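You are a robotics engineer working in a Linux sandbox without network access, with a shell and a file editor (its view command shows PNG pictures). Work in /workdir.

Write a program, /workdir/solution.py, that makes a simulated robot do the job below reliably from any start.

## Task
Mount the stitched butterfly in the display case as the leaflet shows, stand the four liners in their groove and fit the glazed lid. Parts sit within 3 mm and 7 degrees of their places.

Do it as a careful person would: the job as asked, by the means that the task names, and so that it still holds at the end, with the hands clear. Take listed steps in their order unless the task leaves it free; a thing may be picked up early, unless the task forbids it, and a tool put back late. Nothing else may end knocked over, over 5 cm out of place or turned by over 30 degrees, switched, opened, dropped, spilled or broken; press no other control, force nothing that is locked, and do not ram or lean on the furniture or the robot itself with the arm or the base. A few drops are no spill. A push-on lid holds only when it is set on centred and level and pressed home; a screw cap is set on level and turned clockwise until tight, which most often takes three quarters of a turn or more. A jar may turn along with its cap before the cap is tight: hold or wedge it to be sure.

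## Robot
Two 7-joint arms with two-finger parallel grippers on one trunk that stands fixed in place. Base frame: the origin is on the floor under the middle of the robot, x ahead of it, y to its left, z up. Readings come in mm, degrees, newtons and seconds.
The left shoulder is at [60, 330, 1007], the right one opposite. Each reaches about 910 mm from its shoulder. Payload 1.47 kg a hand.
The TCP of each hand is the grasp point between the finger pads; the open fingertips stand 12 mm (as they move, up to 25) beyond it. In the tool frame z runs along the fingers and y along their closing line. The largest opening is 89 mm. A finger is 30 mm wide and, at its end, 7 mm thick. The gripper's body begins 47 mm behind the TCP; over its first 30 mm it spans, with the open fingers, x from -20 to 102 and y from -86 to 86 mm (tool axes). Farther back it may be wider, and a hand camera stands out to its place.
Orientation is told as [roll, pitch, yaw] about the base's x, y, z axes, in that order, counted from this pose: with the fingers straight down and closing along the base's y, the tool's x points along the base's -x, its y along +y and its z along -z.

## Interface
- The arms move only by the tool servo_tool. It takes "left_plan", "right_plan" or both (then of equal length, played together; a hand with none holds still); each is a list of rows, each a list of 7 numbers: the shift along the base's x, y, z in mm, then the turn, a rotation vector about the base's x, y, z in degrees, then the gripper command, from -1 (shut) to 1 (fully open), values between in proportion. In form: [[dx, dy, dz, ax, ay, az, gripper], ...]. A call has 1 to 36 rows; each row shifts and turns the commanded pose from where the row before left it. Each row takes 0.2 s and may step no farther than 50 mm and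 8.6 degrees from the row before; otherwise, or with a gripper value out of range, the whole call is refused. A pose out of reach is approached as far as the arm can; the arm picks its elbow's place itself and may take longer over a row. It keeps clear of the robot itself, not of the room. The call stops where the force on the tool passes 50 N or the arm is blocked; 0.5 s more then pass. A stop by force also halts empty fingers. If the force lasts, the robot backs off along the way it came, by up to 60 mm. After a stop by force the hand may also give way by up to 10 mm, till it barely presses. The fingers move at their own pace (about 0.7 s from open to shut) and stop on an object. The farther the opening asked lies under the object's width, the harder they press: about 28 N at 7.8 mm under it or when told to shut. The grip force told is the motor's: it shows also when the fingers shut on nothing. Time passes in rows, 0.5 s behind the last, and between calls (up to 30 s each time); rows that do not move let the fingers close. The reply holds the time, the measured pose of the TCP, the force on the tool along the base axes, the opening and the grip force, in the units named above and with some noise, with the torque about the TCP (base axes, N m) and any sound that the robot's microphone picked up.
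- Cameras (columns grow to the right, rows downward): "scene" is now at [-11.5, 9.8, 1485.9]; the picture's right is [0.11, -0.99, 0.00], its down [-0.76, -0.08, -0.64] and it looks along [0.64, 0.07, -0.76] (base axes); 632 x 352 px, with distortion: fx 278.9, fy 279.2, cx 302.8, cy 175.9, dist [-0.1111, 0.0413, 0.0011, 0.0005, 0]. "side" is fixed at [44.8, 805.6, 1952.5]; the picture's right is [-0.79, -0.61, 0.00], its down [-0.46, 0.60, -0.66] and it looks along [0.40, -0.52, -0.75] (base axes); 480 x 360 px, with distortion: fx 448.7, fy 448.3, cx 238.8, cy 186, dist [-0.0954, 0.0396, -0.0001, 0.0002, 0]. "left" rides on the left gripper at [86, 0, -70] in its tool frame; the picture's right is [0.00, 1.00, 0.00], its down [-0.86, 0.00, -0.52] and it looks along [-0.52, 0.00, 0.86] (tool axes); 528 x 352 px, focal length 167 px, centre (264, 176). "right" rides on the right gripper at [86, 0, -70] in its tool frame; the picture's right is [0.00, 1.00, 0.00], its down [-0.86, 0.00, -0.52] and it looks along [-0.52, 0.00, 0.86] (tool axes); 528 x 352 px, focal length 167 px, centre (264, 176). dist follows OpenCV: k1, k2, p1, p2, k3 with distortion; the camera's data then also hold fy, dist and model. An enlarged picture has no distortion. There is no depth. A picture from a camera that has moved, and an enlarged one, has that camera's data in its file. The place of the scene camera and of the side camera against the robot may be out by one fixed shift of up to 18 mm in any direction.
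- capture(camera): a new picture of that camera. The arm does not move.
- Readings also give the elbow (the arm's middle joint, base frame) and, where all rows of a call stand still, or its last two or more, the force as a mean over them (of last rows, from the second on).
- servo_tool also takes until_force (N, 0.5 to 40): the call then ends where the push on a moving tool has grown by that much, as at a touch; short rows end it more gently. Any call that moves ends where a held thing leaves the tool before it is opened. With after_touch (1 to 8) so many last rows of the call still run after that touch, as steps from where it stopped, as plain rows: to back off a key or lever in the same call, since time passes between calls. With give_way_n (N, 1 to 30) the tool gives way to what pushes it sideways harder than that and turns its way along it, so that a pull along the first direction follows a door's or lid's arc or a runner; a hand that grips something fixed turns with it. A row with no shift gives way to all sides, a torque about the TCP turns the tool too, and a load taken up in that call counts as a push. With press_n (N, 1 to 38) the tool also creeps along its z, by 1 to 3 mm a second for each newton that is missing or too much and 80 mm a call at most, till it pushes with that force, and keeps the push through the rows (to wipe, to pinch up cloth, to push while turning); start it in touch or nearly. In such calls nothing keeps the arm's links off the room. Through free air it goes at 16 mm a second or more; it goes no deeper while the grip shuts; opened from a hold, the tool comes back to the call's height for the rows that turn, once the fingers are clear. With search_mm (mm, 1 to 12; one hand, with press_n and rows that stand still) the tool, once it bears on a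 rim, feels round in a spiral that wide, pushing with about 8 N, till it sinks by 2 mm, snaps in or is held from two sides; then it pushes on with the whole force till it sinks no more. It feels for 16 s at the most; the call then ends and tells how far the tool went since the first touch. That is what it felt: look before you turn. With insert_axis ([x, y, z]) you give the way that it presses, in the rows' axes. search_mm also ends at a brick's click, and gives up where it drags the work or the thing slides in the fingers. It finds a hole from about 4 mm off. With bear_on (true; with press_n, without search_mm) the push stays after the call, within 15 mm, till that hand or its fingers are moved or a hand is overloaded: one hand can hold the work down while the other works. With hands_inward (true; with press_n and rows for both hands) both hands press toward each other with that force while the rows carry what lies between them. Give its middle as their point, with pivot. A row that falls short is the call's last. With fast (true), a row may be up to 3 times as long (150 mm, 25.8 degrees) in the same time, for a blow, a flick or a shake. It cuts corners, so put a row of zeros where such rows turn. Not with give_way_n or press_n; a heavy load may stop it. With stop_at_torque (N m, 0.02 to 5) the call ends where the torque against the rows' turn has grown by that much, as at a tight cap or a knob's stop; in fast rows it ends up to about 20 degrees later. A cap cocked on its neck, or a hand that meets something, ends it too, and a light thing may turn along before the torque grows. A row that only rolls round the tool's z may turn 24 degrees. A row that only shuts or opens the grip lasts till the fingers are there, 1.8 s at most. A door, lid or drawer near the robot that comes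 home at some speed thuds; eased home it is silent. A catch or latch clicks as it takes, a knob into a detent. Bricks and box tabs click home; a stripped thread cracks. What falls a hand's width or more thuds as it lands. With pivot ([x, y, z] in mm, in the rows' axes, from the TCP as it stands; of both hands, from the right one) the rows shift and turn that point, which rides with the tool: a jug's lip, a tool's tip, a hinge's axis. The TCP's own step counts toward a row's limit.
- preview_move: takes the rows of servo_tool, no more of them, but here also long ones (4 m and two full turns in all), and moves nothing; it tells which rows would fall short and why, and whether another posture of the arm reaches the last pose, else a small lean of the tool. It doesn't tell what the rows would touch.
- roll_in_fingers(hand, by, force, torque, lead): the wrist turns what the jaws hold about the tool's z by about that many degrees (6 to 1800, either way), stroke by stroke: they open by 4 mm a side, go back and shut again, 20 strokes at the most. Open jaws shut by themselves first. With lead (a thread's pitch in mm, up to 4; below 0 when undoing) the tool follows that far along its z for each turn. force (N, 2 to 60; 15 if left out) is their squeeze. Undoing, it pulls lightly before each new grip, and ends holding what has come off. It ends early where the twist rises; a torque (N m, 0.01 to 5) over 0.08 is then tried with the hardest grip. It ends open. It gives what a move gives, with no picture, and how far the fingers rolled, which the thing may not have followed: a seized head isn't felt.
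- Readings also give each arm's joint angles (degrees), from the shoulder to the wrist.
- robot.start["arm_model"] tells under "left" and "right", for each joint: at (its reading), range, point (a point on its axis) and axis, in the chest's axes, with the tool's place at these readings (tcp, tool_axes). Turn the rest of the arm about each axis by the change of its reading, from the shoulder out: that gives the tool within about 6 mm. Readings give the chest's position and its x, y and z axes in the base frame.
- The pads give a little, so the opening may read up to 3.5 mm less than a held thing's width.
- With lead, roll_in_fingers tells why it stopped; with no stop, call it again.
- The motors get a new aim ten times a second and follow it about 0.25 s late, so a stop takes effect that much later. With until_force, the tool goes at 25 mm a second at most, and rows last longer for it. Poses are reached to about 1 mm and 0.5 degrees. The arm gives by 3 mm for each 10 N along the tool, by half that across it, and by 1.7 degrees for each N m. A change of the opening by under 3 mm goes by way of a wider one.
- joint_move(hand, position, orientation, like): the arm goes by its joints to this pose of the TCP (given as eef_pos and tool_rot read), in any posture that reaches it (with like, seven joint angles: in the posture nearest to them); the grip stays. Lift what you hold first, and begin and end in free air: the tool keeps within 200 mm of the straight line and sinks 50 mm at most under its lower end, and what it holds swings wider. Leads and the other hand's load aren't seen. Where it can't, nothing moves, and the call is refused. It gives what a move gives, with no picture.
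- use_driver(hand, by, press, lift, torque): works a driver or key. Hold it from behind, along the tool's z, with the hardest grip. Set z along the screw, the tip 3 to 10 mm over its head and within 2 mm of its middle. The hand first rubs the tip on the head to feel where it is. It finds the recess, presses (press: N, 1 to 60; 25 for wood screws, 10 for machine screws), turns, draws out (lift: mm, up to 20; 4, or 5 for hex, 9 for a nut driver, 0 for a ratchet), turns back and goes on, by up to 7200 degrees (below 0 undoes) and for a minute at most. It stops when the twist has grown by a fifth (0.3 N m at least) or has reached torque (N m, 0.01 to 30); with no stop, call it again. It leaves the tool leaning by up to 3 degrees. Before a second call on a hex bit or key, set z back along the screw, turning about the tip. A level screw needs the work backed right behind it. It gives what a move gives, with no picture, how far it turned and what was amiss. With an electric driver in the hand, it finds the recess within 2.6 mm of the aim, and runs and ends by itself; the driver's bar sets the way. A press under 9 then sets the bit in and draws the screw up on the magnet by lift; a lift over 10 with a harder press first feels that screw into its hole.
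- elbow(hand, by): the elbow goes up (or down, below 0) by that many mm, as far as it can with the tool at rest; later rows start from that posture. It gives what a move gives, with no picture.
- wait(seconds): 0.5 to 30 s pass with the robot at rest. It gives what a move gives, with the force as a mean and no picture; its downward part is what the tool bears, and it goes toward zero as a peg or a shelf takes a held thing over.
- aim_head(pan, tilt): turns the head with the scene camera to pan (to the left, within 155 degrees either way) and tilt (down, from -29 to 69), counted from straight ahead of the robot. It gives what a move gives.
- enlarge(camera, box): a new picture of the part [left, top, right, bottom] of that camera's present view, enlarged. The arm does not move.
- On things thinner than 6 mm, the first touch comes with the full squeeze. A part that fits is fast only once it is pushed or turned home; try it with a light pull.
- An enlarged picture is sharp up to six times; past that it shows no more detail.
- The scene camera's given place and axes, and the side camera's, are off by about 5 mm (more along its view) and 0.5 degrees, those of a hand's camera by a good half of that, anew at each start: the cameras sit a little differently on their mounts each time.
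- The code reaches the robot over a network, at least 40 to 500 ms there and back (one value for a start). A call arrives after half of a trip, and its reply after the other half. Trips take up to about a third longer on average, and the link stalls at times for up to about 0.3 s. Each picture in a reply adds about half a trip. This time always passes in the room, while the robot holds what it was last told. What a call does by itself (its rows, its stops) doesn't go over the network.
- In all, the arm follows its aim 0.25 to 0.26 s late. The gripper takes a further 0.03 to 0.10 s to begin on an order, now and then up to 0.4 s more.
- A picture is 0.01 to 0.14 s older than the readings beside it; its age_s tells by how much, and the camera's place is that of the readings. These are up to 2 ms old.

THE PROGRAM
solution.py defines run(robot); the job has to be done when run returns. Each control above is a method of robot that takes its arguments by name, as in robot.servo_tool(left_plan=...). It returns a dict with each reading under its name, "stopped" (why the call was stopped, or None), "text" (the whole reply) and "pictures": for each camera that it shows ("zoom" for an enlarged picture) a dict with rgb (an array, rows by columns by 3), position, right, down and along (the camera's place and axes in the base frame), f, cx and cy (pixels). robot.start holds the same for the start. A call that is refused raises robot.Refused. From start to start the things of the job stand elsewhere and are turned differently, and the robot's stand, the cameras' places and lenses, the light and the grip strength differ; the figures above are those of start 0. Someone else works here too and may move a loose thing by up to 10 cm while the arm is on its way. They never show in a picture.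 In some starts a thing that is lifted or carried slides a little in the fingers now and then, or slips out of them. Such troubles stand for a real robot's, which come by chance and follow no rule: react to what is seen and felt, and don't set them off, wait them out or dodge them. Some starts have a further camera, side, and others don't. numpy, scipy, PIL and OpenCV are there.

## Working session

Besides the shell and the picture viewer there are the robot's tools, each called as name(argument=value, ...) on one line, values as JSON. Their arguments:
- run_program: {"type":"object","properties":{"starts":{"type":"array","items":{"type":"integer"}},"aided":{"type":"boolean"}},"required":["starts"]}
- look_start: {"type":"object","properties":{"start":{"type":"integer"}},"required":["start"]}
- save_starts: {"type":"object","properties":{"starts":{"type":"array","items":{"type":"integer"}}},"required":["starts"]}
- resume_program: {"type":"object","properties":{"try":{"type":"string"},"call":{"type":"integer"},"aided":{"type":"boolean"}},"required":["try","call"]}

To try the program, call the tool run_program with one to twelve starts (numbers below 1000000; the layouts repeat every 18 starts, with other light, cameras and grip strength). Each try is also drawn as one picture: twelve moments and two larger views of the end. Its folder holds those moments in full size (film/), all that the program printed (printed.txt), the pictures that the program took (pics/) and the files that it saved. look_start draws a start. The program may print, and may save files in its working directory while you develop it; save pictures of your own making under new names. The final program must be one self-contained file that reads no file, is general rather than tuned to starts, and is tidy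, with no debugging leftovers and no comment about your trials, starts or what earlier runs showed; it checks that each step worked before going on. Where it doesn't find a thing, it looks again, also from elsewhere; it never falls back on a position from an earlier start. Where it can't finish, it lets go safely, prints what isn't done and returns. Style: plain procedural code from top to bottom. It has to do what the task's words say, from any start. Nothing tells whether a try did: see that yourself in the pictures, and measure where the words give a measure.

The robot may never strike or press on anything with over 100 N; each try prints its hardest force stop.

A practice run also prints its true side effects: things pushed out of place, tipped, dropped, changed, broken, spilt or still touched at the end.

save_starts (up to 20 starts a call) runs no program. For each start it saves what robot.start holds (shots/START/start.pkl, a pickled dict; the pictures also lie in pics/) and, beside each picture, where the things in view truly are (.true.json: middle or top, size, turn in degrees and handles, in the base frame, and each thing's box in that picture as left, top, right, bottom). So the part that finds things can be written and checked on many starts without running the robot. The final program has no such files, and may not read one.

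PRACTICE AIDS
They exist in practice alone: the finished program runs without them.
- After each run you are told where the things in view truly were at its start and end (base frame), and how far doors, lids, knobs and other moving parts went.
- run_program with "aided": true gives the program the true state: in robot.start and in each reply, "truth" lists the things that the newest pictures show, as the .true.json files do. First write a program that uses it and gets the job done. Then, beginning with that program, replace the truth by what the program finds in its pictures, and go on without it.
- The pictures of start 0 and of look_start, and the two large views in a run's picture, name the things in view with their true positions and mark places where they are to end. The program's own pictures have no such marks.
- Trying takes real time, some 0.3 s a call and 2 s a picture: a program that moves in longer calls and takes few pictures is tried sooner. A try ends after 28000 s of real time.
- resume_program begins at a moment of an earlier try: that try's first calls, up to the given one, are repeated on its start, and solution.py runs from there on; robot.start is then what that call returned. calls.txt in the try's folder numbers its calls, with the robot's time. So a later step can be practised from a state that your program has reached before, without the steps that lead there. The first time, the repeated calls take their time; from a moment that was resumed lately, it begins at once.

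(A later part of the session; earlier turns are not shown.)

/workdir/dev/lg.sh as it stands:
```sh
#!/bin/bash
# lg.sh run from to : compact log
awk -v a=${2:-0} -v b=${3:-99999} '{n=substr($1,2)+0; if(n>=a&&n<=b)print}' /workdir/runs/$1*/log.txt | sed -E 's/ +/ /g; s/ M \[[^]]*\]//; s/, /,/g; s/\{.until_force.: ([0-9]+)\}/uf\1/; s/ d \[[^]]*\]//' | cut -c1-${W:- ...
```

```bash
cd /workdir/src; cat 2_vision.py 5_find.py
```

```text
# ---------------------------------------------------------------- pictures

def read_picture(shot, camera):
    given = shift(*shot["position"])
    given[:3, :3] = Rotation.from_matrix(np.stack([shot["right"], shot["down"], shot["along"]], 1)).as_matrix()
    rgb = cv2.GaussianBlur(shot["rgb"].astype(np.float32), (0, 0), 0.6)
    return {"given": given, "pose": nudged(given, STATE["mount"][camera]), "f": shot["f"],
            "centre": np.array([shot["cx"], shot["cy"]]) - 0.5, "rgb": rgb, "gray": rgb.mean(2), "blockers": []}


def shaded(pics, weights):
    """The pictures, with their brightness mixed from red, green and blue in this way."""
    return [{**pic, "gray": pic["rgb"] @ np.float32(weights)} for pic in pics]


def without(pics, covered):
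    """The pictures, with what these solids cover left out of any fit."""
    return [{**pic, "blockers": pic["blockers"] + covered} for pic in pics]


def project(pic, points):
    seen = carry(inv(pic["pose"]), points)
    return pic["centre"] + pic["f"] * seen[..., :2] / np.maximum(seen[..., 2:], 5)


def on_plane(pic, pixels, plane):
    """Where the rays through these pixels meet the plane z = 0 of a frame, in that frame."""
    camera = inv(plane) @ pic["pose"]
    rays = np.c_[(pixels - pic["centre"]) / pic["f"], np.ones(len(pixels))] @ camera[:3, :3].T
    return camera[:3, 3] - rays * camera[2, 3] / rays[:, 2:]


def plan_grid(half, step):
    """The points of a square plan view that reaches so far from a frame's origin."""
    ticks = np.arange(-round(half / step), round(half / step) + 1) * step
    return np.stack(np.broadcast_arrays(ticks[None], -ticks[:, None], 0.0), -1)


def plan_view(pic, plane, grid):
    pixels = project(pic, carry(plane, grid)).astype(np.float32)
    return cv2.remap(pic["rgb"], pixels[..., 0], pixels[..., 1], cv2.INTER_LINEAR, borderValue=(np.nan,) * 3)


def hull(pic, solid):
    """A solid's outline in a picture: the corners' numbers, their pixels and the outward normals of the sides."""
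    pixels = project(pic, solid)
    order = cv2.convexHull(pixels.astype(np.float32), returnPoints=False).ravel()
    sides = np.roll(pixels[order], -1, 0) - pixels[order]
    return order, pixels[order], sides[:, ::-1] * [1, -1] / (norm(sides, axis=1)[:, None] + 1e-9)


def outside(outline, pixels):
    _, corners, normals = outline
    return (pixels @ normals.T - (corners * normals).sum(1)).max(1)


def outline_points(shape, cover, pose, pic):
    """Points along a shape's outline where nothing covers it, their outward normals and the size of a pixel there."""
    hulls = [hull(pic, carry(pose, solid)) for solid in shape]
    points, normals, owners = [], [], []
    for number, (solid, (order, _, out)) in enumerate(zip(shape, hulls)):
        for first, second, normal in zip(solid[order], solid[np.roll(order, -1)], out):
            count = round(0.9 * norm(second - first) ** 0.65)
            points += [first + (second - first) * (k + 1) / (count + 1) for k in range(count)]
            normals += [normal] * count
            owners += [number] * count
    points, normals = np.array(points), np.array(normals)
    pixels = project(pic, carry(pose, points))
    size = carry(inv(pic["pose"]) @ pose, points)[:, 2] / pic["f"]
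    seen = (size > 0) & (pixels > 4).all(1) & (pixels < np.array(pic["gray"].shape[::-1]) - 5).all(1)
    for number, outline in enumerate(hulls):
        seen &= (outside(outline, pixels + 2 * normals) > 0) | (np.array(owners) == number)
    for solid in pic["blockers"] + [carry(pose, solid) for solid in cover]:
        seen &= outside(hull(pic, solid), pixels) * size > 1
    return points[seen], normals[seen], size[seen]


def contrast(pic, pixels, outward, tone):
    """The step in brightness across these pixels. Tone is -1 for a dark thing, 1 for a light one, 0 for either."""
    inner, outer = [map_coordinates(pic["gray"], (pixels + side * outward).T[::-1], order=1, mode="nearest").T for side in (-1, 1)]
    return np.maximum(tone * (inner - outer), 0) if tone else np.abs(inner - outer)


def edge_marks(shape, tone, cover, pose, pic, reach):
    """Looks for edges across a shape's outline, so far to either side."""
    points, normals, size = outline_points(shape, cover, pose, pic)
    pixels = project(pic, carry(pose, points))
    steps = np.linspace(-1, 1, 41) * np.maximum(reach / size, 2.5)[:, None]
    rise = contrast(pic, pixels[:, None] + normals[:, None] * steps[..., None], 0.8 * normals[:, None], tone)
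    best = (rise * (1 - 0.4 * np.linspace(-1, 1, 41) ** 2)).argmax(1)
    peak, place = [values[np.arange(len(points)), best][:, None] for values in (rise, steps)]
    weight = np.maximum(rise - 0.6 * peak, 0) * (np.abs(steps - place) < 2.5) + 1e-9
    found = pixels + normals * ((weight * steps).sum(1) / weight.sum(1))[:, None]
    sharp = (peak[:, 0] > 5) & (best > 0) & (best < 40)
    return {"points": points[sharp], "normals": normals[sharp], "found": found[sharp], "size": size[sharp], "sought": normals}


def edge_misfit(marks, pose, pic):
    return ((project(pic, carry(pose, marks["points"])) - marks["found"]) * marks["normals"]).sum(1) * marks["size"]


def fit(outlines, pose, pics, spread, reach):
    """Draws outlines (shape, tone, cover) onto their edges in the pictures. Gives the pose and the share that matches."""
    for now in [r for r in (16, 10, 6, 4, 2.5, 1.5, 1) if r <= reach]:
        marks = [(edge_marks(*outline, pose, pic, now), pic) for outline in outlines for pic in pics]
        pose = nudged(pose, solve(lambda change: np.concatenate(
            [edge_misfit(m, nudged(pose, change), pic) for m, pic in marks]), spread, now / 5))
    hits = sum((np.abs(edge_misfit(m, pose, pic)) < 0.35 + m["size"] / 2).sum() for m, pic in marks)
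    return pose, hits / max(20, sum(len(m["sought"]) for m, _ in marks))


def support(outlines, pose, pics):
    """The share of the outlines that lies near an edge, taken of the lines that run across or down the pictures, whichever is less."""
    marks = [(edge_marks(*outline, pose, pic, 1), pic) for outline in outlines for pic in pics]
    hits = [m["normals"][np.abs(edge_misfit(m, pose, pic)) < 1 + m["size"] / 2] for m, pic in marks]
    met, sought = [np.bincount(np.abs(np.vstack(normals)).argmax(1), minlength=2) for normals in (hits, [m["sought"] for m, _ in marks])]
    return (met / np.maximum(sought, 5)).min()


def best_fit(results):
    return max(results, key=lambda result: result[1])


def tint(view, pic, colour):
    """How well each point in a view of a picture has this colour, from 0 to 1."""
    white = np.median(pic["rgb"][pic["gray"] >= np.percentile(pic["gray"], 65)], 0)
    red, green, blue = np.moveaxis(np.nan_to_num(view / white, nan=0.7), 2, 0)
    warmth = (red - blue) / (red + blue + 0.05)
    amounts = {"dark": [(0.47 - np.maximum(red, blue)) / 0.15, (0.27 - np.abs(warmth)) / 0.08],
               "plum": [(0.38 - red) / 0.1, ((red - green) / (red + green + 0.02) - 0.015) / 0.04, (0.2 - warmth) / 0.08],
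               "brown": [(warmth - 0.04) / 0.08, (0.68 - green) / 0.1, (red - 0.2) / 0.08],
               "cream": [(green - 0.2) / 0.12, (0.29 - warmth) / 0.05, (warmth - 0.012) / 0.02],
               "orange": [(warmth - 0.33) / 0.12, (red - 0.4) / 0.15],
               "blue": [(-warmth - 0.08) / 0.12]}[colour]
    return np.clip(np.min(amounts, 0), 0, 1).astype(np.float32)


def front_edge(pic):
    """How far ahead of the robot the light table top begins."""
    points = np.stack(np.broadcast_arrays(np.arange(200.0, 700, 2)[:, None], np.arange(-520.0, 400, 10), STATE["table"]), -1)
    light = np.percentile(np.nan_to_num(plan_view(pic, shift(), points)).min(2), 80, axis=1)
    return points[light < 0.8 * np.median(light[-40:]), 0, 0].max(initial=200)


def sightings(name, pic, around, half, least=0.2):
    """Rough poses of what has a thing's colour and size in a picture, the best first."""
    colour, length, width, band, height = THINGS[name]["pattern"]
    step, margin = (4, 20) if length > 100 else (2, 8)
    plane = shift(around[0], around[1], STATE["table"] + height)
    grid, small = plan_grid(half + length / 2, step), plan_grid(0.7 * length + 2 * margin, step)
    values = tint(plan_view(pic, plane, grid), pic, colour)
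    headings, scores = np.arange(-180, 0, 5), []
    for angle in headings:
        local = carry(turn(z=-angle), small)[..., :2]
        beyond = np.abs(local) - [length / 2, width / 2]
        depth, end = beyond.max(2), beyond.argmax(2)
        border = (depth > 0.5 * margin) & (depth < 1.5 * margin)
        regions = [(depth < 0) & (depth > -(band or width))]
        regions += [border | (depth < -band - margin)] if band else [
            border & (end == axis) & (side * local[..., axis] > 0) for axis in (0, 1) for side in (-1, 1)]
        own, *near = [cv2.filter2D(values, -1, np.float32(region / region.sum())) for region in regions]
        scores.append(own - (np.max(near, 0) + np.mean(near, 0)) / 2)
    on_table = (norm(grid, axis=2) < half) & (grid[..., 0] + around[0] > STATE["edge"] + 10)
    best, poses = np.max(scores, 0) * on_table, []
    while len(poses) < 4 and best.max() > least:
        spot = np.unravel_index(best.argmax(), best.shape)
        poses.append(plane @ shift(*grid[spot][:2], -height) @ turn(z=headings[np.argmax([s[spot] for s in scores])]))
        best[norm(grid - grid[spot], axis=2) < 0.85 * length] = 0
    return poses



# ---------------------------------------------------------------- finding things

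FLAT = [10, 10, 0, 0, 0, 8]
PLUM = [-1, 3, -1]


def stored_liners():
    return [name for name in LINERS if name not in STATE["at"]]


def outlines(name):
    """What shows of a thing as it now is: shapes with their tones and the solids that cover them."""
    shape = THINGS[name]["shape"]
    if name == "case" and "lid" in STATE["mounted"]:
        return [([slab(190, 160, 0, WALL + THINGS["lid"]["top"])], -1, [])]
    if name == "case":
        return [(shape, -1, [solid for part in STATE["mounted"] for solid in solids(part, THINGS[part]["seat"])])]
    if name == "block":
        return [(shape, -1, [carry(THINGS[part]["stand"], slab(THINGS[part]["length"], 12, 0, 38)) for part in stored_liners()])]
    if name == "body":
        return [(shape[:4], -1, shape[4:]), (shape[4:], 0, shape[:4])]
    return [(shape, 0 if name in LINERS else -1, [])]


def fit_thing(name, pose, pics, spread, reach):
    """Fits a thing's outlines; a large one also from a wall's thickness away, where one edge may pass for the next."""
    pose, share = fit(outlines(name), pose, shaded(pics, PLUM) if name == "body" else pics, spread, reach)
    if name not in ("case", "lid", "block") or share > 0.92:
        return pose, share
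    others = [fit(outlines(name), pose @ shift(*aside), pics, spread, 4) for aside in ((0, 9), (0, -9), (9, 0), (-9, 0))]
    return max([(pose, share)] + others, key=lambda result: result[1] + support(outlines(name), result[0], pics))


def follow(name, pose, pics, spread, reach=4):
    """A thing's exact pose from pictures that show it near this pose, or None."""
    if name in WINGS:
        return follow_wing(name, pose, pics)
    pose, share = fit_thing(name, pose, pics, spread, reach)
    return pose if share > 0.52 or (name == "case" and support(outlines(name), pose, pics) > 0.65) else None


def follow_liner(name, pose, pic):
    """The exact pose of a liner that stands level in line with the hand's camera, or None."""
    slides = np.arange(-10, 10, 0.1)
    end = np.sign(carry(inv(pose), pic["pose"][:3, 3])[0]) * THINGS[name]["length"] / 2
    upper, lower = [project(pic, carry(pose, [[[end + slide, y, z] for y in (-1.5, 0, 1.5)] for slide in slides])) for z in (36, 1)]
    edges = [upper, np.where(lower[..., 1:] < upper[..., 1:], lower, upper)]
    steps = sum(np.prod([contrast(pic, pixels, np.array([0, -span]), 1).mean(1) for span in (1.2, 4)], 0) ** 0.25 for pixels in edges)
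    pose, share = fit([([THINGS[name]["strip"]], 1, [])], pose @ shift(slides[steps.argmax()]), [pic], [0, 1, 0, 0, 0, 0.3], 2.5)
    return pose if share > 0.5 and steps.max() > 6 else None


def survey():
    """A picture of the whole work place, with the arms out of the way."""
    for hand in SIDE:
        park(hand)
    STATE["survey"] = look("scene", box((380, 850), (-600, 600), [STATE["table"]]))


def rough_places(name, expected):
    """Where a large thing may be: where it was last seen, else what looks like it in a survey."""
    if name in STATE["at"]:
        yield STATE["at"][name]
    for attempt in range(2):
        if attempt or name in STATE["at"]:
            survey()
        found = sightings(name, STATE["survey"], (620, 0), 620)
        yield from sorted(found[:3], key=lambda pose: norm(pose[:2, 3] - expected[:2]))


def is_other(name, pose):
    """Tells whether a pose is just where another thing of the same colour is known to be."""
    return any(norm(middle(other, STATE["at"][other]) - middle(name, pose)) < 15 for other in STATE["at"]
               if other != name and THINGS[other].get("pattern", "-")[0] == THINGS[name]["pattern"][0])


def find_large(name, hand, expected):
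    """Finds the case, the lid, the board or the liner block on the table."""
    for guess in rough_places(name, expected):
        pic = look_down(hand, carry(guess, [0, 0, 20]), 170, 250, -20)
        for rough in sightings(name, pic, guess[:3, 3], 130)[:2] + [guess]:
            spread = FLAT if hand in STATE["calibrated"] else [10, 10, 3, 0, 0, 8]
            pose, share = best_fit(fit_thing(name, rough @ turn(z=angle), [pic], spread, 16)
                                   for angle in ((0, 180) if name == "case" and name not in STATE["at"] else (0,)))
            if share > 0.68 and abs(pose[2, 3] - STATE["table"]) < 15 and not is_other(name, pose):
                STATE["at"][name] = pose
                return pose
    raise Unfinished("the " + name + " isn't to be seen")


def sight_in(camera, name, pics, spread):
    """Works out how a camera really sits, from its pictures of one thing. Tells whether they agree."""
    pose, mount = upright(STATE["at"][name], STATE["table"]), STATE["mount"][camera]

    def placed(change):
        return [{**pic, "pose": nudged(pic["given"], mount + change)} for pic in pics]

    for reach in (10, 6, 4, 2.5, 1.5, 1, 1):
        marks = [edge_marks(*outlines(name)[0], pose, pic, reach) for pic in placed(0)]
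        change = solve(lambda change: np.concatenate([edge_misfit(m, nudged(pose, change[6:]), pic) for m, pic
                                                      in zip(marks, placed(change[:6]))]), [5] * 3 + [0.5] * 3 + spread, reach / 5)
        mount, pose = mount + change[:6], nudged(pose, change[6:])
    if min(fit(outlines(name), pose, [pic], [0.01] * 6, 1)[1] for pic in placed(0)) < 0.55:
        return False
    STATE["mount"][camera], STATE["at"][name] = mount, pose
    STATE["calibrated"].append(camera)
    return True


def calibrate(hand, name):
    """Looks at a thing from several sides to learn how the hand's camera sits."""
    for _ in range(3):
        spot = carry(STATE["at"][name], [0, 0, PAD])
        views = ((140, 250, 20, 10, 60), (110, 150, 30, 0, 0), (130, 190, 0, 12, -60), (130, 170, -70, 40, -120))
        pics = [look_down(hand, spot, *view, swing * SIDE[hand]) for *view, swing in views]
        if sight_in(hand, name, pics, [5, 5, 0, 0, 0, 3]):
            return
        find_large(name, hand, spot)
    raise Unfinished("the " + hand + " camera's pictures don't agree")


def calibrate_head():
    for _ in range(3):
        park("left")
        case = STATE["at"]["case"]
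        pic = look("scene", case[:3, 3] + ring(170))
        for rough in sightings("case", pic, case[:3, 3], 50)[:1]:
            STATE["mount"]["scene"] = offset(pic["given"], shift(*case[:2, 3] - rough[:2, 3]) @ pic["pose"])
            if sight_in("scene", "case", [pic], [0] * 6):
                return
        STATE["mount"]["scene"] = np.zeros(6)
        find_large("case", "left", case[:3, 3])
    raise Unfinished("the head camera doesn't show the case")


def two_views(hand, target):
    swing = np.degrees(np.arctan2(*(target - shoulder(hand))[1::-1]))
    return [look_down(hand, target, 52, 160, ahead, tilt, swing) for ahead, tilt in ((-10, 14), (75, 4))]


def identify_wing(names, guess):
    """Takes a close look at what may be one of these wings and learns its stitching. Gives its name and pose, or None."""
    face = guess @ shift(z=THINGS[names[0]]["top"] + 3)
    pics = two_views("left", face[:3, 3])
    face = surface(pics, face, ring(22))
    found = read_wing(pics[0], face, names) if face is not None else None
    if found:
        learn_wing(*found, pics[0])
    return found


def recognise_wing(name, guess):
    """Looks from all sides at what may be a learnt wing. Gives its name and pose, or None."""
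    spot = carry(guess, [0, 0, 22])
    pics = [look_down("left", spot, 50, 140, 110, 0, swing) for swing in (90, 0, -90, -180)]
    for pic in pics:
        pose = match_wing(name, spot, pic)
        pose = pose if pose is None else follow_wing(name, pose, pics)
        if pose is not None:
            return name, pose
    return None


def raised(pose, height, pic):
    """A pose moved along its line of sight to this height over the table."""
    sight = pose[:3, 3] - pic["pose"][:3, 3]
    return shift(*sight * (STATE["table"] + height - pose[2, 3]) / sight[2]) @ pose


def shows_tab(pose, pic):
    """Tells whether the body's light tab is where it would show, if it points up."""
    tab, back = map_coordinates(pic["gray"], project(pic, carry(pose, [[0, 0, 2], [0, -16, 28]])).T[::-1], order=1)
    return lean(pose) < 110 or tab > back + 30


def identify_body(guess, wide):
    """Takes a close look at what may be the body, standing or lying. Gives its name and pose, or None."""
    axis = guess @ shift(z=THINGS["body"]["pattern"][4])
    pics = shaded(two_views("left", raised(axis, 22, wide)[:3, 3]), PLUM)
    spindle_only = [(THINGS["body"]["shape"][:3], -1, [])]
    pose, _ = best_fit(fit(spindle_only, raised(axis, height, wide) @ turn(z=angle) @ shift(0, 2.5, -28), pics, [5, 5, 5, 8, 0, 8], 10)
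                       for angle in (75, 105, -75, -105) for height in (6, 20, 36))
    for turns in ([turn(y=roll) for roll in range(-180, 180, 15)], [turn(z=0), turn(z=180)]):
        results = [fit(outlines("body"), pose @ shift(z=28) @ spin @ shift(z=-28), pics, [2, 2, 2, 3, 8, 3], 2.5) for spin in turns]
        pose, _ = best_fit((pose, share * all(shows_tab(pose, pic) for pic in pics)) for pose, share in results)
    if lean(pose) < 8:
        pose, _ = fit(outlines("body"), upright(pose @ shift(z=28)) @ shift(z=-28), pics, [5, 5, 6, 0, 0, 10], 2.5)
    share = np.mean([fit(outlines("body"), pose, [pic], [1, 1, 1, 0, 0, 0], 1.5)[1] for pic in pics])
    return ("body", pose) if share > 0.68 else None


def search_places(name):
    """Where to look for a part: where it was last, on its way from where it came, and around the case."""
    case, places = STATE["at"]["case"], []
    if name in STATE["at"]:
        last, first = STATE["at"][name][:3, 3], STATE["home"][name][:3, 3]
        places = [last + (first - last) * min(1, back / (norm(first - last) + 1)) for back in (50, 170)]
    places += [carry(case, [x, y, 0]) for x, y in ((-250, 0), (-130, -50), (-250, 120), (0, 0), (-380, -40), (150, 0))]
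    return [np.r_[place[:2], STATE["table"] + 20] for place in places]


def find_part(names):
    """Looks from several places for one of these parts of the butterfly, and notes its pose."""
    refused = []
    for place, (least, *view) in product(search_places(names[0]), ((0.2, 300, 0), (0.1, 220, 170, -5, 20), (0.1, 220, 170, -5, -70))):
        pic = look_down("left", place, 190, *view)
        for guess in sorted(sightings(names[0], pic, place, 200, least)[:3], key=lambda pose: norm(pose[:3, 3] - place)):
            if is_other(names[0], guess) or sum(norm(guess[:3, 3] - spot) < 15 for spot in refused) > 1:
                continue
            found = (identify_body(guess, pic) if names == ["body"] else recognise_wing(names[0], guess)
                     if names[0] in STATE["stitches"] else identify_wing(names, guess))
            if found:
                STATE["at"][found[0]] = found[1]
                STATE["home"].setdefault(*found)
                return
            refused.append(guess[:3, 3])
    raise Unfinished("the " + names[0] + " isn't to be seen")


def known_liners(but):
    """The solids of the liners that stand in the block or in the case."""
    poses = {name: STATE["at"]["block"] @ THINGS[name]["stand"] for name in stored_liners()}
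    poses.update({name: STATE["at"]["case"] @ THINGS[name]["seat"] for name in LINERS if name in STATE["mounted"]})
    return [corners(name, pose) for name, pose in poses.items() if name != but]


def three_views(place, radius):
    hand = "left" if place[1] > 60 else "right"
    return [look_down(hand, place, radius, 220, *view) for view in ((-30, 20, 0), (70, 4, 0), (70, 4, -70 * SIDE[hand]))]


def find_loose_liner(name):
    length, others = THINGS[name]["length"], known_liners(name)
    for place in search_places(name):
        pics, results, tried = three_views(place, 145), [], []
        for pose, score in liner_guesses(name, pics):
            centre = middle(name, pose)
            if len(tried) > 4 or score < 0.7:
                break
            if all(norm(centre - spot) > 6 for spot in tried) and all(gap(centre[None], other) > 4 for other in others):
                tried.append(centre)
                pose = pose @ shift(z=37) @ turn(x=180) if pose[2, 2] < 0 else pose
                upper = box((-length / 2, length / 2), [3 * np.sign(pose[2, 1])], (1, 36)) if lean(pose) > 50 else THINGS[name]["strip"]
                pose, share = fit([([slab(length, 6, 0.3, 36.7)], 0, []), ([upper], 0, [])], pose,
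                                  shaded(pics, [-0.7, 0, 1.7]), [5] * 6, 2.5)
                results.append((pose, (share + score) / 2))
        if results and best_fit(results)[1] > 0.74:
            return best_fit(results)[0]
    raise Unfinished("the " + name + " isn't to be seen")


def find_loose_lid():
    case = solids("case", STATE["at"]["case"])[:4]
    for place in search_places("lid"):
        pics, results = three_views(place, 180), []
        bare = {**pics[0], "rgb": pics[0]["rgb"].copy()}
        for wall in case:
            cv2.fillConvexPoly(bare["rgb"], np.int32(hull(bare, wall)[1]), (255, 255, 255))
        guesses = [shift(z=up) @ guess for up in (10, 30, 50)
                   for guess in sightings("lid", {**bare, "pose": shift(z=-up) @ bare["pose"]}, place, 150, 0.1)[:2]]
        for pose in guesses + [STATE["at"]["case"] @ shift(z=WALL + 4)]:
            for _ in range(2):
                pose, _ = fit(outlines("lid"), pose, pics, [10, 10, 10, 6, 6, 8], 16)
            results.append((pose, fit(outlines("lid"), pose, without(pics, case), [0.01] * 6, 1)[1]))
        if best_fit(results)[1] > 0.63:
            return best_fit(results)[0]
    raise Unfinished("the lid isn't to be seen")


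def find(name):
    """Notes where a part is now."""
    at = STATE["at"]
    if name in stored_liners():
        at[name] = STATE["home"][name] = find_large("block", "right", at["block"][:3, 3]) @ THINGS[name]["stand"]
    elif name in LINERS:
        at[name] = find_loose_liner(name)
    elif name == "lid" and name not in STATE["home"]:
        STATE["home"][name] = find_large("lid", "right", at["lid"][:3, 3])
    elif name == "lid":
        at[name] = find_loose_lid()
    else:
        find_part([name])
```

```bash
cd /workdir/dev; cat build.py; echo ------; cat debug.py; echo -----; cat trace.txt; echo ------; cat dropper.py; echo -----; cat e10.py; echo ----; cat lib.py; cat ls.sh lq.sh; ls /workdir /workdir/tries 2>/dev/null | head -80
```

```text
import sys, glob, pickle, base64, zlib
src=''.join(open(f).read() for f in sorted(glob.glob('/workdir/src/[0-9]_*.py')))
if len(sys.argv)>1 and sys.argv[1]=='final':
    open('/workdir/solution.py','w').write(src); sys.exit()
res='';n=0;code=''
if len(sys.argv)>2 and sys.argv[1]=='exp': code=open(sys.argv[2]).read()
elif len(sys.argv)>2:   # build.py run call [code]
    n=int(sys.argv[2]); st=pickle.load(open(glob.glob(f'/workdir/runs/{sys.argv[1]}*/state{n:03d}.pkl')[0],'rb'))
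    for w in st['whole'].values(): w['shape']=w['gray'].shape; w.pop('rgb',None); w.pop('gray')
    for s in st['stitches'].values(): s['looks']=s['looks']
    res=base64.b85encode(zlib.compress(pickle.dumps(st))).decode(); code=open(sys.argv[3]).read() if len(sys.argv)>3 else 'job()'
tr=open('/workdir/dev/trace.txt').read().split()
open('/workdir/solution.py','w').write(src+f'\n_RESUME={res!r}\n_RESUME_N={n}\n_RESUME_CODE={code!r}\n_TRACE={tr!r}\n'+open('/workdir/dev/debug.py').read())
------


# ======== debug add-on (not part of the final program)
import pickle as _pk, time as _tm, traceback as _tb
np.set_printoptions(precision=2, suppress=True, linewidth=200)
_D = {"n": 0, "k": 0, "depth": 0}
_log = open("log.txt", "w")
def LOG(*a): print(f"[{_D['n']}]" + " " * _D["depth"], *a, file=_log, flush=True)
def SH(T): return "None" if T is None else f"({T[0,3]:.1f},{T[1,3]:.1f},{T[2,3]:.1f}|{heading(T):.1f},{lean(T):.1f})"
def _fmt(v):
    if isinstance(v, np.ndarray) and v.shape == (4, 4): return SH(v)
    if isinstance(v, (tuple, list)): return "[" + ",".join(_fmt(x) for x in v[:3]) + "]"
    if isinstance(v, dict): return "pic"
    if isinstance(v, np.ndarray) and v.size > 6: return "arr"
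    if isinstance(v, (float, np.floating)): return f"{v:.2f}"
    return str(v)[:60]
_order = order
def order(control, **a):
    try: r = _order(control, **a)
    except STATE["robot"].Refused as e: LOG("  REFUSED", control, a.get("hand"), np.round(a.get("position", 0)), np.round(a.get("orientation", 0)), str(e)[:200]); raise
    _D["n"] += 1
    if r.get("time_s", 0) > _D.get("cap", 1e9): raise RuntimeError("time cap")
    if control == "servo_tool":
        h = "left" if "left_plan" in a else "right"; rows = np.array(a[h + "_plan"])
        extra = [l for l in r["text"].split("\n") if any(w in l.lower() for w in ("sound", "click", "thud", "short", "search", "felt", "stop", "slid", "left the"))]
        LOG("  .", h[0], len(rows), rows[:, :3].sum(0).round(1), f"g{(rows[-1,6]+1)*44.5:.0f}", {k: v for k, v in a.items() if "plan" not in k} or "", SH(hand_pose(h)), "F", r[h + "_wrist_force"], "M", r[h + "_moment"], "w", r[h + "_width"], r[h + "_gripper_force"], "J", [int(j) for j in r[h + "_joint angles"]], *[e.replace("the force on the tool changed by as much as was asked; the commanded pose now lies on the row's line, as far along as the tool got", "TOUCH")[:260] for e in extra])
    elif control not in ("enlarge",): LOG("  .", control, r.get("stopped") or "", STATE["read"].get(a.get("hand", "") + "_joint angles", ""), SH(hand_pose(a["hand"])) if "hand" in a else "", "t", STATE["read"]["time_s"])
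    if "truth" in r and control == "enlarge":
        ch = []
        for t in r["truth"]:
            if "centre" in t and "yaw" in t:
                key = (t["name"], tuple(t["centre"]), t["yaw"], t["tilt"])
                if key not in _D.setdefault("seen", set()): _D["seen"].add(key); ch.append(f"{t['name']}{[int(x) for x in t['centre']]}y{t['yaw']:.0f}t{t['tilt']}")
        if ch: LOG("  T", *ch)
    return r
_look = look
def look(camera, points):
    p = _look(camera, points); p["n"] = _D["n"]; p["camera"] = camera
    _pk.dump({k: v for k, v in p.items() if k not in ("rgb", "gray")}, open(f"look{_D['n']:03d}.pkl", "wb")); return p
def _overlay(tag, shape, pose, pics):
    ims = []
    for p in pics[:2]:
        im = np.ascontiguousarray(p["rgb"].astype(np.uint8)[:, :, ::-1])
        for ss, col in ((p["blockers"], (255, 0, 255)), ([carry(pose, s) for s in shape], (0, 255, 0))):
            for s in ss: cv2.polylines(im, [(np.clip(hull(p, s)[1], -3000, 3000) * 16).astype(np.int32)], True, col, 1, cv2.LINE_AA, 4)
        ims.append(im)
    _D["k"] += 1
    cv2.imwrite(f"ov{_D['n']:03d}_{_D['k']:03d}_{tag}.jpg", np.hstack([np.pad(i, ((0, max(j.shape[0] for j in ims) - i.shape[0]), (0, 0), (0, 0))) for i in ims]), [cv2.IMWRITE_JPEG_QUALITY, 88])
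_fit = fit
def fit(outs, pose, pics, spread, reach):
    out = _fit(outs, pose, pics, spread, reach); shape = [s for o in outs for s in o[0]]
    tag = next((n.replace(" ", "") for n, t in THINGS.items() if t["shape"] is outs[0][0]), "")
    if tag:
        LOG("  fit", tag, [p.get("n") for p in pics], SH(out[0]), "d", offset(pose, out[0]), f"share {out[1]:.2f}")
        if reach > 1 and (out[1] > 0.5 or reach < 10): _overlay(tag, shape, out[0], pics)
    return out
def _trace(name):
    f = globals()[name]
    def g(*a, **k):
        LOG(">", name, *[_fmt(x) for x in a]); _D["depth"] += 1
        if name in _CHECK: _pk.dump({k2: v for k2, v in STATE.items() if k2 not in ("robot", "read", "survey")}, open(f"state{_D['n']:03d}.pkl", "wb"))
        try: r = f(*a, **k)
        finally: _D["depth"] -= 1
        if r is not None or name in ("hover", "gauge", "follow_wing", "surface", "read_wing"): LOG("<", name, _fmt(r), offset(np.eye(4), r) if name in ("hover", "gauge") and r is not None else offset(STATE["at"]["case"] @ THINGS[a[0]]["seat"], STATE["at"][a[0]]) if name == "is_seated" else "")
        if name == "sight_in": LOG(STATE["mount"][a[0]], SH(STATE["at"][a[1]]))
        return r
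    globals()[name] = g
_CHECK = ("look_over", "mount", "put_back", "make_room", "pick_up", "find_part", "find_loose_liner", "find_loose_lid")
for _n in _TRACE:
    if _n in globals(): _trace(_n)
def job():
    for group in (BUTTERFLY, LINERS):
        for name in group:
            if name not in STATE["mounted"]: mount(name)
        if group is LINERS or LINERS[0] not in STATE["mounted"]: look_over()
    mount("lid")
    put_back()
_run = run
def run(robot):
    t0 = _tm.time()
    try:
        if _RESUME:
            import base64, zlib
            STATE.update(_pk.loads(zlib.decompress(base64.b85decode(_RESUME))), robot=robot, read=dict(robot.start))
            for c, w in STATE["whole"].items(): w["gray"] = np.zeros(w.pop("shape"))
            _D["n"] = _RESUME_N
            order("servo_tool", left_plan=[[0] * 6 + [float(np.clip(STATE["width"]["left"] / 44.5 - 1, -1, 1))]])
            exec(_RESUME_CODE, globals())
        elif _RESUME_CODE: begin(robot); exec(_RESUME_CODE, globals())
        else: _run(robot)
    except Exception:
        LOG(_tb.format_exc()); print(_tb.format_exc()[-300:])
    print("calls", _D["n"], "real", int(_tm.time() - t0), "sim", STATE["read"].get("time_s"), "mounted", len(STATE["mounted"]))
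-----
make_room find_parts find_large slide take_hold calibrate calibrate_head mount find_part identify_body identify_wing recognise_wing find_loose_liner find_loose_lid plan_pick hand_over pick_up set_down hover gauge insert press_home is_seated put_back push feel measure_table
insert_liner
sweep_clear
look_over
take_out
goes_home
------
STATE.setdefault("tried", {})
DROPS = {}
_hover = hover
def hover(name, hand, held, spot):
    if name not in DROPS: return _hover(name, hand, held, spot)
    frac = DROPS.pop(name)
    a = hand_pose(hand); a[2, 3] = STATE["table"] + 50 - held[2, 3]
    b = STATE["at"]["case"] @ spot @ inv(held); b[2, 3] = a[2, 3]
    move(hand, [a], step=20, rest=0)
    rows = rows_between(hand, a, b, 20); k = int(frac * len(rows))
    g = lambda w: float(np.clip(w / 44.5 - 1, -1, 1))
    order("servo_tool", **{hand + "_plan": [[*map(float, r), g(THINGS[name]["width"] + (14 if i >= k else -9))] for i, r in enumerate(rows[:k + 5])][:36]})
    set_fingers(hand, STATE["width"][hand])
    LOG("DROP", name, round(frac, 2))
    return None
def lay(name, x, y, rx, ry, yaw, up=10):
    if name not in STATE["home"]: find(name)
    hand, held = pick_up(name)
    if held is None: return
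    pose = shift(x, y, 0) @ turn(z=yaw - 90) @ turn(rx, ry)
    pose = shift(z=STATE["table"] + up - min(corners(name, pose)[:, 2].min(), np.vstack(gripper(pose @ inv(held), THINGS[name]["width"] + 25))[:, 2].min())) @ pose
    travel(hand, pose @ inv(held), clear=120, step=30)
    set_fingers(hand, THINGS[name]["width"] + 25)
    move(hand, [hand_pose(hand) @ shift(z=60)], step=20)
    STATE["at"][name] = pose; STATE["tried"][name] = []
    LOG("DROP", name)
    find(name)
-----
STATE.setdefault("tried", {})
DROPS = {}
_hover = hover
def hover(name, hand, held, spot):
    if name not in DROPS: return _hover(name, hand, held, spot)
    frac = DROPS.pop(name)
    a = hand_pose(hand); a[2, 3] = STATE["table"] + 50 - held[2, 3]
    b = STATE["at"]["case"] @ spot @ inv(held); b[2, 3] = a[2, 3]
    move(hand, [a], step=20, rest=0)
    rows = rows_between(hand, a, b, 20); k = int(frac * len(rows))
    g = lambda w: float(np.clip(w / 44.5 - 1, -1, 1))
    order("servo_tool", **{hand + "_plan": [[*map(float, r), g(THINGS[name]["width"] + (14 if i >= k else -9))] for i, r in enumerate(rows[:k + 5])][:36]})
    set_fingers(hand, STATE["width"][hand])
    LOG("DROP", name, round(frac, 2))
    return None
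def lay(name, x, y, rx, ry, yaw, up=10):
    if name not in STATE["home"]: find(name)
    hand, held = pick_up(name)
    if held is None: return
    pose = shift(x, y, 0) @ turn(z=yaw - 90) @ turn(rx, ry)
    pose = shift(z=STATE["table"] + up - min(corners(name, pose)[:, 2].min(), np.vstack(gripper(pose @ inv(held), THINGS[name]["width"] + 25))[:, 2].min())) @ pose
    travel(hand, pose @ inv(held), clear=120, step=30)
    set_fingers(hand, THINGS[name]["width"] + 25)
    move(hand, [hand_pose(hand) @ shift(z=60)], step=20)
    STATE["at"][name] = pose; STATE["tried"][name] = []
    LOG("DROP", name)
    find(name)

_D["cap"] = 1000
try:
    make_room()
    rng = np.random.default_rng(int(abs(STATE["home"]["case"][0, 3] * 71)))
    for n in LINERS: mount(n)
    fr = [0.88, 0.96, 1.0] if rng.random() < .5 else [0.96, 0.92, 1.0]
    _h2 = hover
    def hover(name, hand, held, spot):
        if fr: DROPS["lid"] = fr.pop(0)
        return _h2(name, hand, held, spot)
    mount("lid")
    put_back()
except Unfinished as e: LOG("UNFINISHED", e); print("UNFINISHED", e)
----
import glob, pickle, os, sys
for _f in sorted(glob.glob('/workdir/src/[0-9]_*.py')): exec(compile(open(_f).read(),_f,'exec'))
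np.set_printoptions(precision=2,suppress=True,linewidth=160)
STATE['mount']={k:np.zeros(6) for k in('left','right','scene')}
def lp(path,cam='left'):
    d=pickle.load(open('/workdir/runs/'+path+'.pkl','rb')); p=read_picture(d,cam); p['r']=d.get('r'); p['raw']=d['rgb']; return p
def draw(pic,items,scale=1.5,marks=None):
    im=cv2.resize(np.ascontiguousarray(pic.get('raw',pic['rgb']).astype(np.uint8)[:,:,::-1]),None,fx=scale,fy=scale,interpolation=cv2.INTER_CUBIC)
    for shape,pose in items:
        for s in shape:
            _,c,_=hull(pic,carry(pose,s)); cv2.polylines(im,[(((c+.5)*scale-.5)*16).astype(np.int32)],True,(0,255,0),1,cv2.LINE_AA,4)
    for m in marks or []:
        for p in m['found']: cv2.circle(im,tuple((((p+.5)*scale-.5)).round().astype(int)),1,(0,0,255),-1)
    return im
def sheet(name,ims,cols,maxw=1600):
    H=max(i.shape[0] for i in ims); W=max(i.shape[1] for i in ims); rows=-(-len(ims)//cols)
    m=np.zeros((H*rows,W*cols,3),np.uint8)
    for k,im in enumerate(ims):
        if im.ndim==2: im=np.dstack([im]*3)
        m[k//cols*H:k//cols*H+im.shape[0],k%cols*W:k%cols*W+im.shape[1]]=im
    if m.shape[1]>maxw: s=maxw/m.shape[1]; m=cv2.resize(m,None,fx=s,fy=s,interpolation=cv2.INTER_AREA)
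    cv2.imwrite('/workdir/pics/'+name+'.png',m)
def show(T): return f"({T[0,3]:.2f},{T[1,3]:.2f},{T[2,3]:.2f}) yaw {heading(T):.2f} lean {lean(T):.2f}"
def u8(v): return np.nan_to_num(v).clip(0,255).astype(np.uint8)[:,:,::-1].copy()
def handpose(r,h):
    T=shift(*r[h+'_eef_pos']); T[:3,:3]=Rotation.from_euler('xyz',r[h+'_tool_rot'],degrees=True).as_matrix(); return T@turn(z=90)
def gridded(pic,T,half,step,every=5,crop=None):
    v=u8(plan_view(pic,T,plan_grid(half,step))); n=round(half/step); o=v.copy()
    for t in range(-int(half//every)*every,int(half)+1,every):
        k=int(round(n+t/step)); c=(0,0,255) if t==0 else (0,200,0); cv2.line(o,(k,0),(k,2*n),c,1); cv2.line(o,(0,k),(2*n,k),c,1)
    return cv2.addWeighted(v,.6,o,.4,0)
def fit_shape(make,g,gs,views,reaches,tone=-1,verbose=True):
    """views: list of [pose,pics,spread]"""
    g=np.array(g,float); n=len(g)
    for reach in reaches:
        S=make(g); V=np.vstack(S); D=np.stack([(np.vstack(make(g+e*1e-3))-V)/1e-3 for e in np.eye(n)],-1)
        starts=np.cumsum([0]+[len(s) for s in S])
        def dP(P):
            out=[]
            for q in P:
                best=None
                for s0,s in zip(starts,S):
                    a=s[:,None];b=s[None];d=b-a;t=((q-a)*d).sum(-1)/((d*d).sum(-1)+1e-9);e=norm(a+d*t[...,None]-q,axis=-1)+(t<0)+(t>1)
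                    i,j=np.unravel_index(e.argmin(),e.shape)
                    if best is None or e[i,j]<best[0]: best=(e[i,j],D[s0+i]*(1-t[i,j])+D[s0+j]*t[i,j])
                out.append(best[1])
            return np.array(out).reshape(-1,3,n)
        M=[[(m,dP(m['points']),p) for p in ps for m in [edge_marks(S,T,p,reach,tone)]] for T,ps,_ in views]
        def mis(v): return np.concatenate([edge_misfit({**m,'points':m['points']+j@v[:n]},nudged(views[k][0],v[n+6*k:n+6*k+6]),p) for k in range(len(views)) for m,j,p in M[k]])
        v=solve(mis,np.r_[gs,np.concatenate([w[2] for w in views])],reach/6); g=g+v[:n]
        for k,w in enumerate(views): w[0]=nudged(w[0],v[n+6*k:n+6*k+6])
        if verbose: print(reach,g,np.median(abs(mis(v))).round(3))
    return g
def fingers(hand,w):
    tip=np.interp(w,[0,22,44,62,89],[24.6,25,23.8,20.8,12])
    return [carry(hand,s) for side in(-1,1) for s in(box((side*w/2,side*(w/2+6.5)),(-16,16),(-tip,40-tip)),box((side*w/2,side*(w/2+13)),(-9,9),(7-tip,45-tip)),
        np.vstack([box((side*w/2,side*(w/2+16)),(-10,10),(40-tip,)),box((side*(w/2+5),side*(w/3+58)),(-10,10),(70-tip,))]))]
def block_own(p,h):
    p['blockers']=fingers(handpose(p['r'],h),p['r'][h+'_width']); return p
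import json
def lh(path,cam='left'):
    d=json.load(open(path[:-4]+'.json')); d['rgb']=cv2.imread(path)[:,:,::-1].copy(); p=read_picture(d,cam); p['raw']=d['rgb']; return p
def zooms(run): return sorted(glob.glob(f'/workdir/runs/{run}/pics/*zoom*.png'))
def looks(run):
    """call number -> picture, as the program had it"""
    out={}
    for f,z in zip(sorted(glob.glob(f'/workdir/runs/{run}*/look*.pkl'),key=lambda s:int(s.split('look')[-1][:-4])),sorted(glob.glob(f'/workdir/runs/{run}*/pics/*zoom*.png'),key=lambda s:int(s.split('/')[-1].split('_')[0]))):
        d=pickle.load(open(f,'rb')); raw=cv2.imread(z)[:,:,::-1].copy(); rgb=cv2.GaussianBlur(raw.astype(np.float32),(0,0),0.6)
        out[d['n']]={**d,'raw':raw,'rgb':rgb,'gray':rgb.mean(2)}
    return out
def state(run,n): return pickle.load(open(glob.glob(f'/workdir/runs/{run}*/state{n:03d}.pkl')[0],'rb'))
def recal(L,mount):
    for p in L.values(): p['pose']=nudged(p['given'],mount[p['camera']])
#!/bin/bash
# short outline from the first DROP on
n=${2:-$(grep DROP /workdir/runs/$1/log.txt | head -1 | sed -E 's/^\[([0-9]+)\].*/\1/')}
W=${W:-150} /workdir/dev/lo.sh $1 $n $3 | grep -v "< \(hover\|gauge\|find_large\|press_home\)\|> \(insert_liner\|find_part\|hand_over\)"
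#!/bin/bash
W=${W:-230} /workdir/dev/lg.sh $1 $2 $3 | sed -E 's/ J \[[^]]*\]//; s/stopped in row [0-9]+ \((left|right) hand\): //' | grep -v "fit .*share 0.[0-4]"
/workdir:
__pycache__
dev
pics
runs
shots
show_truth.py
solution.py
src
src_v1
start0
```

```bash
cd /workdir/dev; ls ../runs | tail -12; W=210 ./lq.sh 028_start6 185 250 | cut -c1-210
```

```text
027_start10
027_start12
027_start13
027_start2
027_start4
027_start6
027_start7
027_start9
028_start12
028_start14
028_start6
028_start9
[185] . r 5 [ 0. 0. 14.] g28 (376.7,-30.9,784.1|48.6,10.6) F [-0.5,0.0,-1.0] w 37.3 17.4
[186] . r 1 [0. 0. 0.] g28 (376.7,-30.8,784.0|48.6,10.6) F [0.2,-0.3,-0.4] w 37.3 16.4
[187] . r 4 [ 0. 0. 50.] g28 (377.3,-30.0,834.0|48.6,10.6) F [-0.3,-0.2,0.4] w 37.3 17.0
[188] . r 1 [0. 0. 0.] g28 (377.3,-30.1,833.6|48.6,10.6) F [-0.6,0.4,0.0] w 37.3 16.8
[188] > hand_over left liner right (35.1,21.6,18.5|-75.0,90.0) (0.0,-0.0,-12.7|0.0,180.0) 6
[189] . r 27 [136.7 17.4 94.1] g28 (511.6,-13.3,928.6|-87.7,45.5) F [0.7,-0.4,-0.4] w 37.3 17.1
[190] . r 1 [0. 0. 0.] g28 (511.8,-13.5,928.6|-87.7,45.5) F [-0.9,-0.4,-0.3] w 37.3 17.3
[191] . l 10 [ 105.5 -367. -24.7] g15 (469.1,70.5,994.8|-77.2,45.0) F [-0.1,-0.4,-0.8] w 15.2 0.0
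[192] . l 5 [ -0.2 -32.4 -34.8] g15 (465.3,40.1,959.8|-77.2,45.1) F [0.0,0.7,-0.1] w 15.2 0.2
[193] T short liner[474,-5,917]y-169t41
[194] fit leftliner [193,194] (473.9,6.4,930.7|-6.4,138.8) share 0.64
[195] . l 4 [ 6.9 -9.5 -1.5] g15 (472.4,29.4,959.9|-75.8,41.4) F [0.3,0.1,0.1] w 15.2 0.0
[196] . l 3 [-0.2 1.2 -1.6] g15 (471.9,31.8,957.2|-76.0,41.3) F [0.6,-0.5,-0.3] w 15.2 0.1
[197] . l 3 [ 0.3 -1.2 1.1] g15 (472.0,30.4,958.5|-75.5,40.8) F [0.3,0.2,0.8] w 15.2 0.0
[198] . l 8 [ 1.3 -15.6 -18.3] g15 uf5 (473.2,15.8,939.3|-75.6,41.3) F [-0.5,-0.2,0.0] w 15.2 0.1
[199] . l 2 [ 0.1 -1. 0.9] g15 uf4 (473.4,14.4,940.8|-76.1,41.3) F [0.4,0.0,-0.7] w 15.2 0.0
[200] . l 3 [0. 0. 0.] g0 (473.3,14.7,940.4|-76.0,41.3) F [-0.4,1.5,0.1] w 5.9 20.6
[201] . r 3 [0. 0. 0.] g47 (512.1,-13.5,928.5|-87.7,45.6) F [0.0,0.0,0.4] w 47.4 0.1
[202] . r 9 [ -6.4 -71.2 69.9] g47 (506.4,-84.1,997.7|-87.7,45.6) F [0.0,0.5,0.3] w 47.4 0.0
[202] < hand_over (0.0,0.0,-12.8|0.0,180.0) 
[203] . l 1 [0. 0. 0.] g0 (473.4,14.4,940.8|-76.1,41.3) F [-0.4,-0.2,0.2] w 5.9 20.0
[203] > hand_over left liner left (-0.0,0.0,-12.8|0.0,180.0) (0.0,0.0,52.7|-90.0,0.0) 6
[204] . l 9 [ 1.6 26.1 -20.7] g0 (475.3,41.9,921.0|-90.2,90.0) F [0.1,-0.4,0.5] w 5.9 20.2
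[205] . l 1 [0. 0. 0.] g0 (475.3,41.9,921.0|-90.1,89.9) F [0.3,0.2,0.0] w 5.9 20.2
[206] . r 7 [-31.2 -19.7 -76.5] g15 (474.2,-105.7,921.2|-89.8,89.8) F [-0.1,0.3,0.0] w 15.2 0.1
[207] . r 6 [ 1. 52.1 -0.2] g15 (476.9,-52.0,922.0|-89.9,89.7) F [-0.4,0.2,-0.1] w 15.2 0.1
[208] T short liner[475,11,921]y-180t90
[209] fit leftliner [208,209] (476.2,27.0,920.0|-1.3,89.3) share 0.79
[210] . r 3 [-2.3 2.3 -1.1] g15 (474.5,-49.9,919.9|-91.7,89.7) F [0.6,0.1,0.8] w 15.2 0.2
[211] . r 8 [ 0.6 24.2 0.7] g15 uf5 (474.9,-24.2,920.6|-91.2,89.3) F [0.4,-1.1,0.2] w 15.2 0.0
[212] . r 2 [ 0.2 -1.5 0. ] g15 uf4 (474.9,-26.7,920.4|-91.7,89.2) F [-0.6,0.0,-0.1] w 15.2 0.0
[213] . r 3 [0. 0. 0.] g0 (474.8,-26.5,920.5|-91.6,89.3) F [-0.2,0.6,0.4] w 6.0 20.4
[214] . l 3 [0. 0. 0.] g16 (475.3,41.9,920.9|-90.0,89.9) F [-0.1,0.3,0.4] w 16.1 0.1
[215] . l 9 [ 0.2 100. 0.2] g16 (475.2,141.1,922.3|-89.9,89.9) F [0.1,0.6,-0.2] w 16.1 0.1
[215] < hand_over (0.0,0.3,-53.5|90.0,0.0) 
[216] . joint_move [-21.8,-31.3,1.2,137.0,0.8,74.3,-20.8] (359.5,440.4,1019.9|-89.8,0.2) t 429.2
[217] . r 13 [0. 0. 0.] g0 (474.6,-26.5,920.6|-91.6,0.3) F [0.4,-0.4,-0.1] w 6.0 20.4
[217] < pick_up [right,(0.0,0.3,-53.5|90.0,0.0)] 
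[217] > insert left liner right (0.0,0.3,-53.5|90.0,0.0)
[217] > gauge left liner right (0.0,0.3,-53.5|90.0,0.0) (-90.0,0.0,32.0|90.0,0.0)
[217] > hover left liner right (0.0,0.3,-53.5|90.0,0.0) (-90.0,0.0,32.0|90.0,0.0)
[218] . r 12 [ 98.2 143.4 -87. ] g0 (572.7,115.3,835.4|-89.5,0.1) F [0.1,0.2,-0.1] w 6.0 20.3
[219] . r 1 [0. 0. 0.] g0 (572.7,115.4,835.3|-89.5,0.1) F [-0.3,0.0,1.0] w 6.0 19.8
[220] T short liner[571,115,795]y-179t179
[220] fit case [220] (572.8,26.5,740.1|-89.8,0.0) share 0.83
[220] < hover (0.0,0.3,-53.5|90.0,0.0) [ 0. 0.3 -53.5 -0. -0. 90. ]
[221] . r 3 [-0.6 1.1 -1.7] g0 (572.6,116.5,833.4|-90.0,0.1) F [-0.1,-0.8,-0.5] w 6.0 19.9
[222] . r 10 [ 0. 0. -20.] g0 uf8 (573.4,118.0,830.8|-90.0,0.2) F [-0.4,0.8,0.0] w 6.0 19.8 TOUCH
[223] . r 1 [0. 0. 0.] g0 (572.3,117.9,830.8|-90.0,0.1) F [-0.1,-0.6,0.3] w 6.0 20.2
[224] T short liner[571,117,791]y180t178
[225] fit case [225] (573.2,26.6,740.1|-89.9,0.0) share 0.83
[225] fit case [225] (580.3,26.9,740.1|-89.8,0.0) share 0.50
[226] . r 1 [ 0. 0. 13.] g0 (570.9,117.3,842.7|-90.0,0.1) F [-0.2,0.5,0.1] w 6.0 20.0
[226] < gauge (0.1,0.3,-58.7|88.9,0.1) [ 0.14 0.29 -58.7 -0. 0.16 88.94]
[226] > insert_liner left liner right (0.1,0.3,-58.7|88.9,0.1) 0
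[227] . r 4 [ 2.6 -10.2 3.5] g0 (573.2,107.9,846.5|-88.7,3.3) F [-0.1,-0.3,0.3] w 6.0 20.0
[228] . r 3 [ 0.3 -0.8 -0.3] g0 (574.3,106.9,847.0|-88.7,2.7) F [-0.4,0.3,0.5] w 6.0 19.9
[229] . r 3 [-0.8 0.2 -0.8] g0 (574.4,107.0,845.7|-89.2,3.3) F [-0.3,0.5,-0.5] w 6.0 19.6
[230] . r 24 [ -0.5 2.3 -29.9] g0 uf5 (575.3,108.0,815.9|-88.8,0.1) F [0.2,-0.8,0.2] w 6.0 20.1
[231] . r 12 [ 0. 0. -16.6] g0 uf20 (576.3,112.1,812.1|-89.0,0.8) F [-0.6,-0.7,14.2] w 6.0 20.1
[231] < insert_liner False 
[232] . r 3 [ 0. 0. 36.7] g0 (574.9,108.7,836.5|-88.7,0.1) F [0.4,0.0,0.5] w 5.9 19.7
[232] > gauge left liner right (0.1,0.3,-58.7|88.9,0.1) (-90.0,0.0,32.0|90.0,0.0)
[232] > hover left liner right (0.1,0.3,-58.7|88.9,0.1) (-90.0,0.0,32.0|90.0,0.0)
[233] . r 4 [-2.2 8.1 2.3] g0 (571.7,117.3,838.9|-88.7,0.1) F [1.1,-0.4,0.1] w 5.9 19.4
[234] . r 1 [0. 0. 0.] g0 (571.6,117.4,839.0|-88.7,0.1) F [0.4,0.8,0.1] w 5.9 19.6
[235] T display case[574,28,756]y-89t0 long liner[641,29,763]y-89t0 long liner[508,27,763]y-89t0 short liner[571,116,799]y-179t175
[235] fit case [235] (575.1,27.6,740.1|-89.1,0.0) share 0.87
[235] fit case [235] (582.1,27.8,740.1|-89.1,0.0) share 0.52
[235] < hover (0.1,0.3,-58.7|88.9,0.1) [ 0.14 0.29 -58.7 -0. 0.16 88.94]
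[236] . r 3 [ 1.6 0.5 -0.2] g0 (573.6,117.4,838.0|-88.2,0.1) F [-0.5,0.0,0.1] w 5.9 19.7
[237] . r 10 [ 0. 0. -20.] g0 uf8 (574.8,118.6,830.8|-88.1,0.2) F [-0.5,0.9,1.0] w 5.9 19.4 TOUCH
[238] . r 1 [0. 0. 0.] g0 (573.9,118.2,830.9|-88.2,0.4) F [0.3,-0.1,0.0] w 5.9 19.9
[239] T short liner[573,116,791]y-178t173
[240] T short liner[573,117,791]y-178t173
[240] fit case [240] (575.3,27.7,740.1|-89.2,0.0) share 0.87
[240] fit case [240] (582.4,27.9,740.1|-89.2,0.0) share 0.53
[241] . r 1 [ 0. 0. 13.] g0 (574.3,118.5,844.1|-88.1,0.4) F [0.2,0.3,0.4] w 5.9 19.8
[241] < gauge (-0.4,-0.6,-58.8|89.2,0.4) [ -0.36 -0.6 -58.8 0.15 0.47 89.24]
[241] > insert_liner left liner right (-0.4,-0.6,-58.8|89.2,0.4) 1
[242] . r 4 [ 1.1 -10.5 2.2] g0 (575.8,107.3,845.4|-88.5,3.1) F [0.2,-1.1,-0.5] w 5.9 19.9
[243] . r 24 [ -0.1 2.9 -29.5] g0 uf6 (576.3,109.6,816.3|-88.5,0.6) F [-0.3,0.0,-0.9] w 5.9 19.4
[244] . r 12 [ 0. 0. -16.9] g0 uf20 (577.3,111.0,802.3|-88.6,0.5) F [0.6,-0.1,1.6] w 0.3 15.4 the held thing left the tool; the commanded pose is now th
[244] < insert_liner True 
[244] < insert True 
[245] . r 3 [0. 0. 0.] g11 (577.3,110.9,802.9|-88.5,0.6) F [0.1,0.3,0.7] w 10.8 0.1
[246] . r 5 [ 0. 0. 35.] g11 (577.0,111.1,836.7|-88.5,0.6) F [0.1,-0.3,-1.1] w 10.8 0.2
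[246] > press_home left liner right
[246] > feel right (574.2,109.4,781.6|-88.5,0.0) 15 9
[247] . r 2 [ -2.8 -1.7 -19.5] g0 (573.4,109.0,816.3|-88.5,0.2) F [-0.4,-1.1,0.6] w 0.0 17.6
[248] . r 15 [ 0.8 0.4 -26.6] g0 uf15 (576.3,110.4,802.3|-88.5,0.2) F [-0.2,-0.5,1.4] w 0.0 17.0 TOUCH
[248] < feel -3.60 
[249] . r 3 [ 0. 0. 35.] g0 (575.2,111.0,836.5|-88.5,0.3) F [0.2,0.1,-0.6] w 0.0 17.1
[249] < press_home False 
[249] > find_loose_liner left liner
[250] . r 3 [ 0. 0. 73.6] g0 (576.2,112.1,909.4|-88.5,0.3) F [0.1,1.6,-0.4] w 0.0 17.0
```

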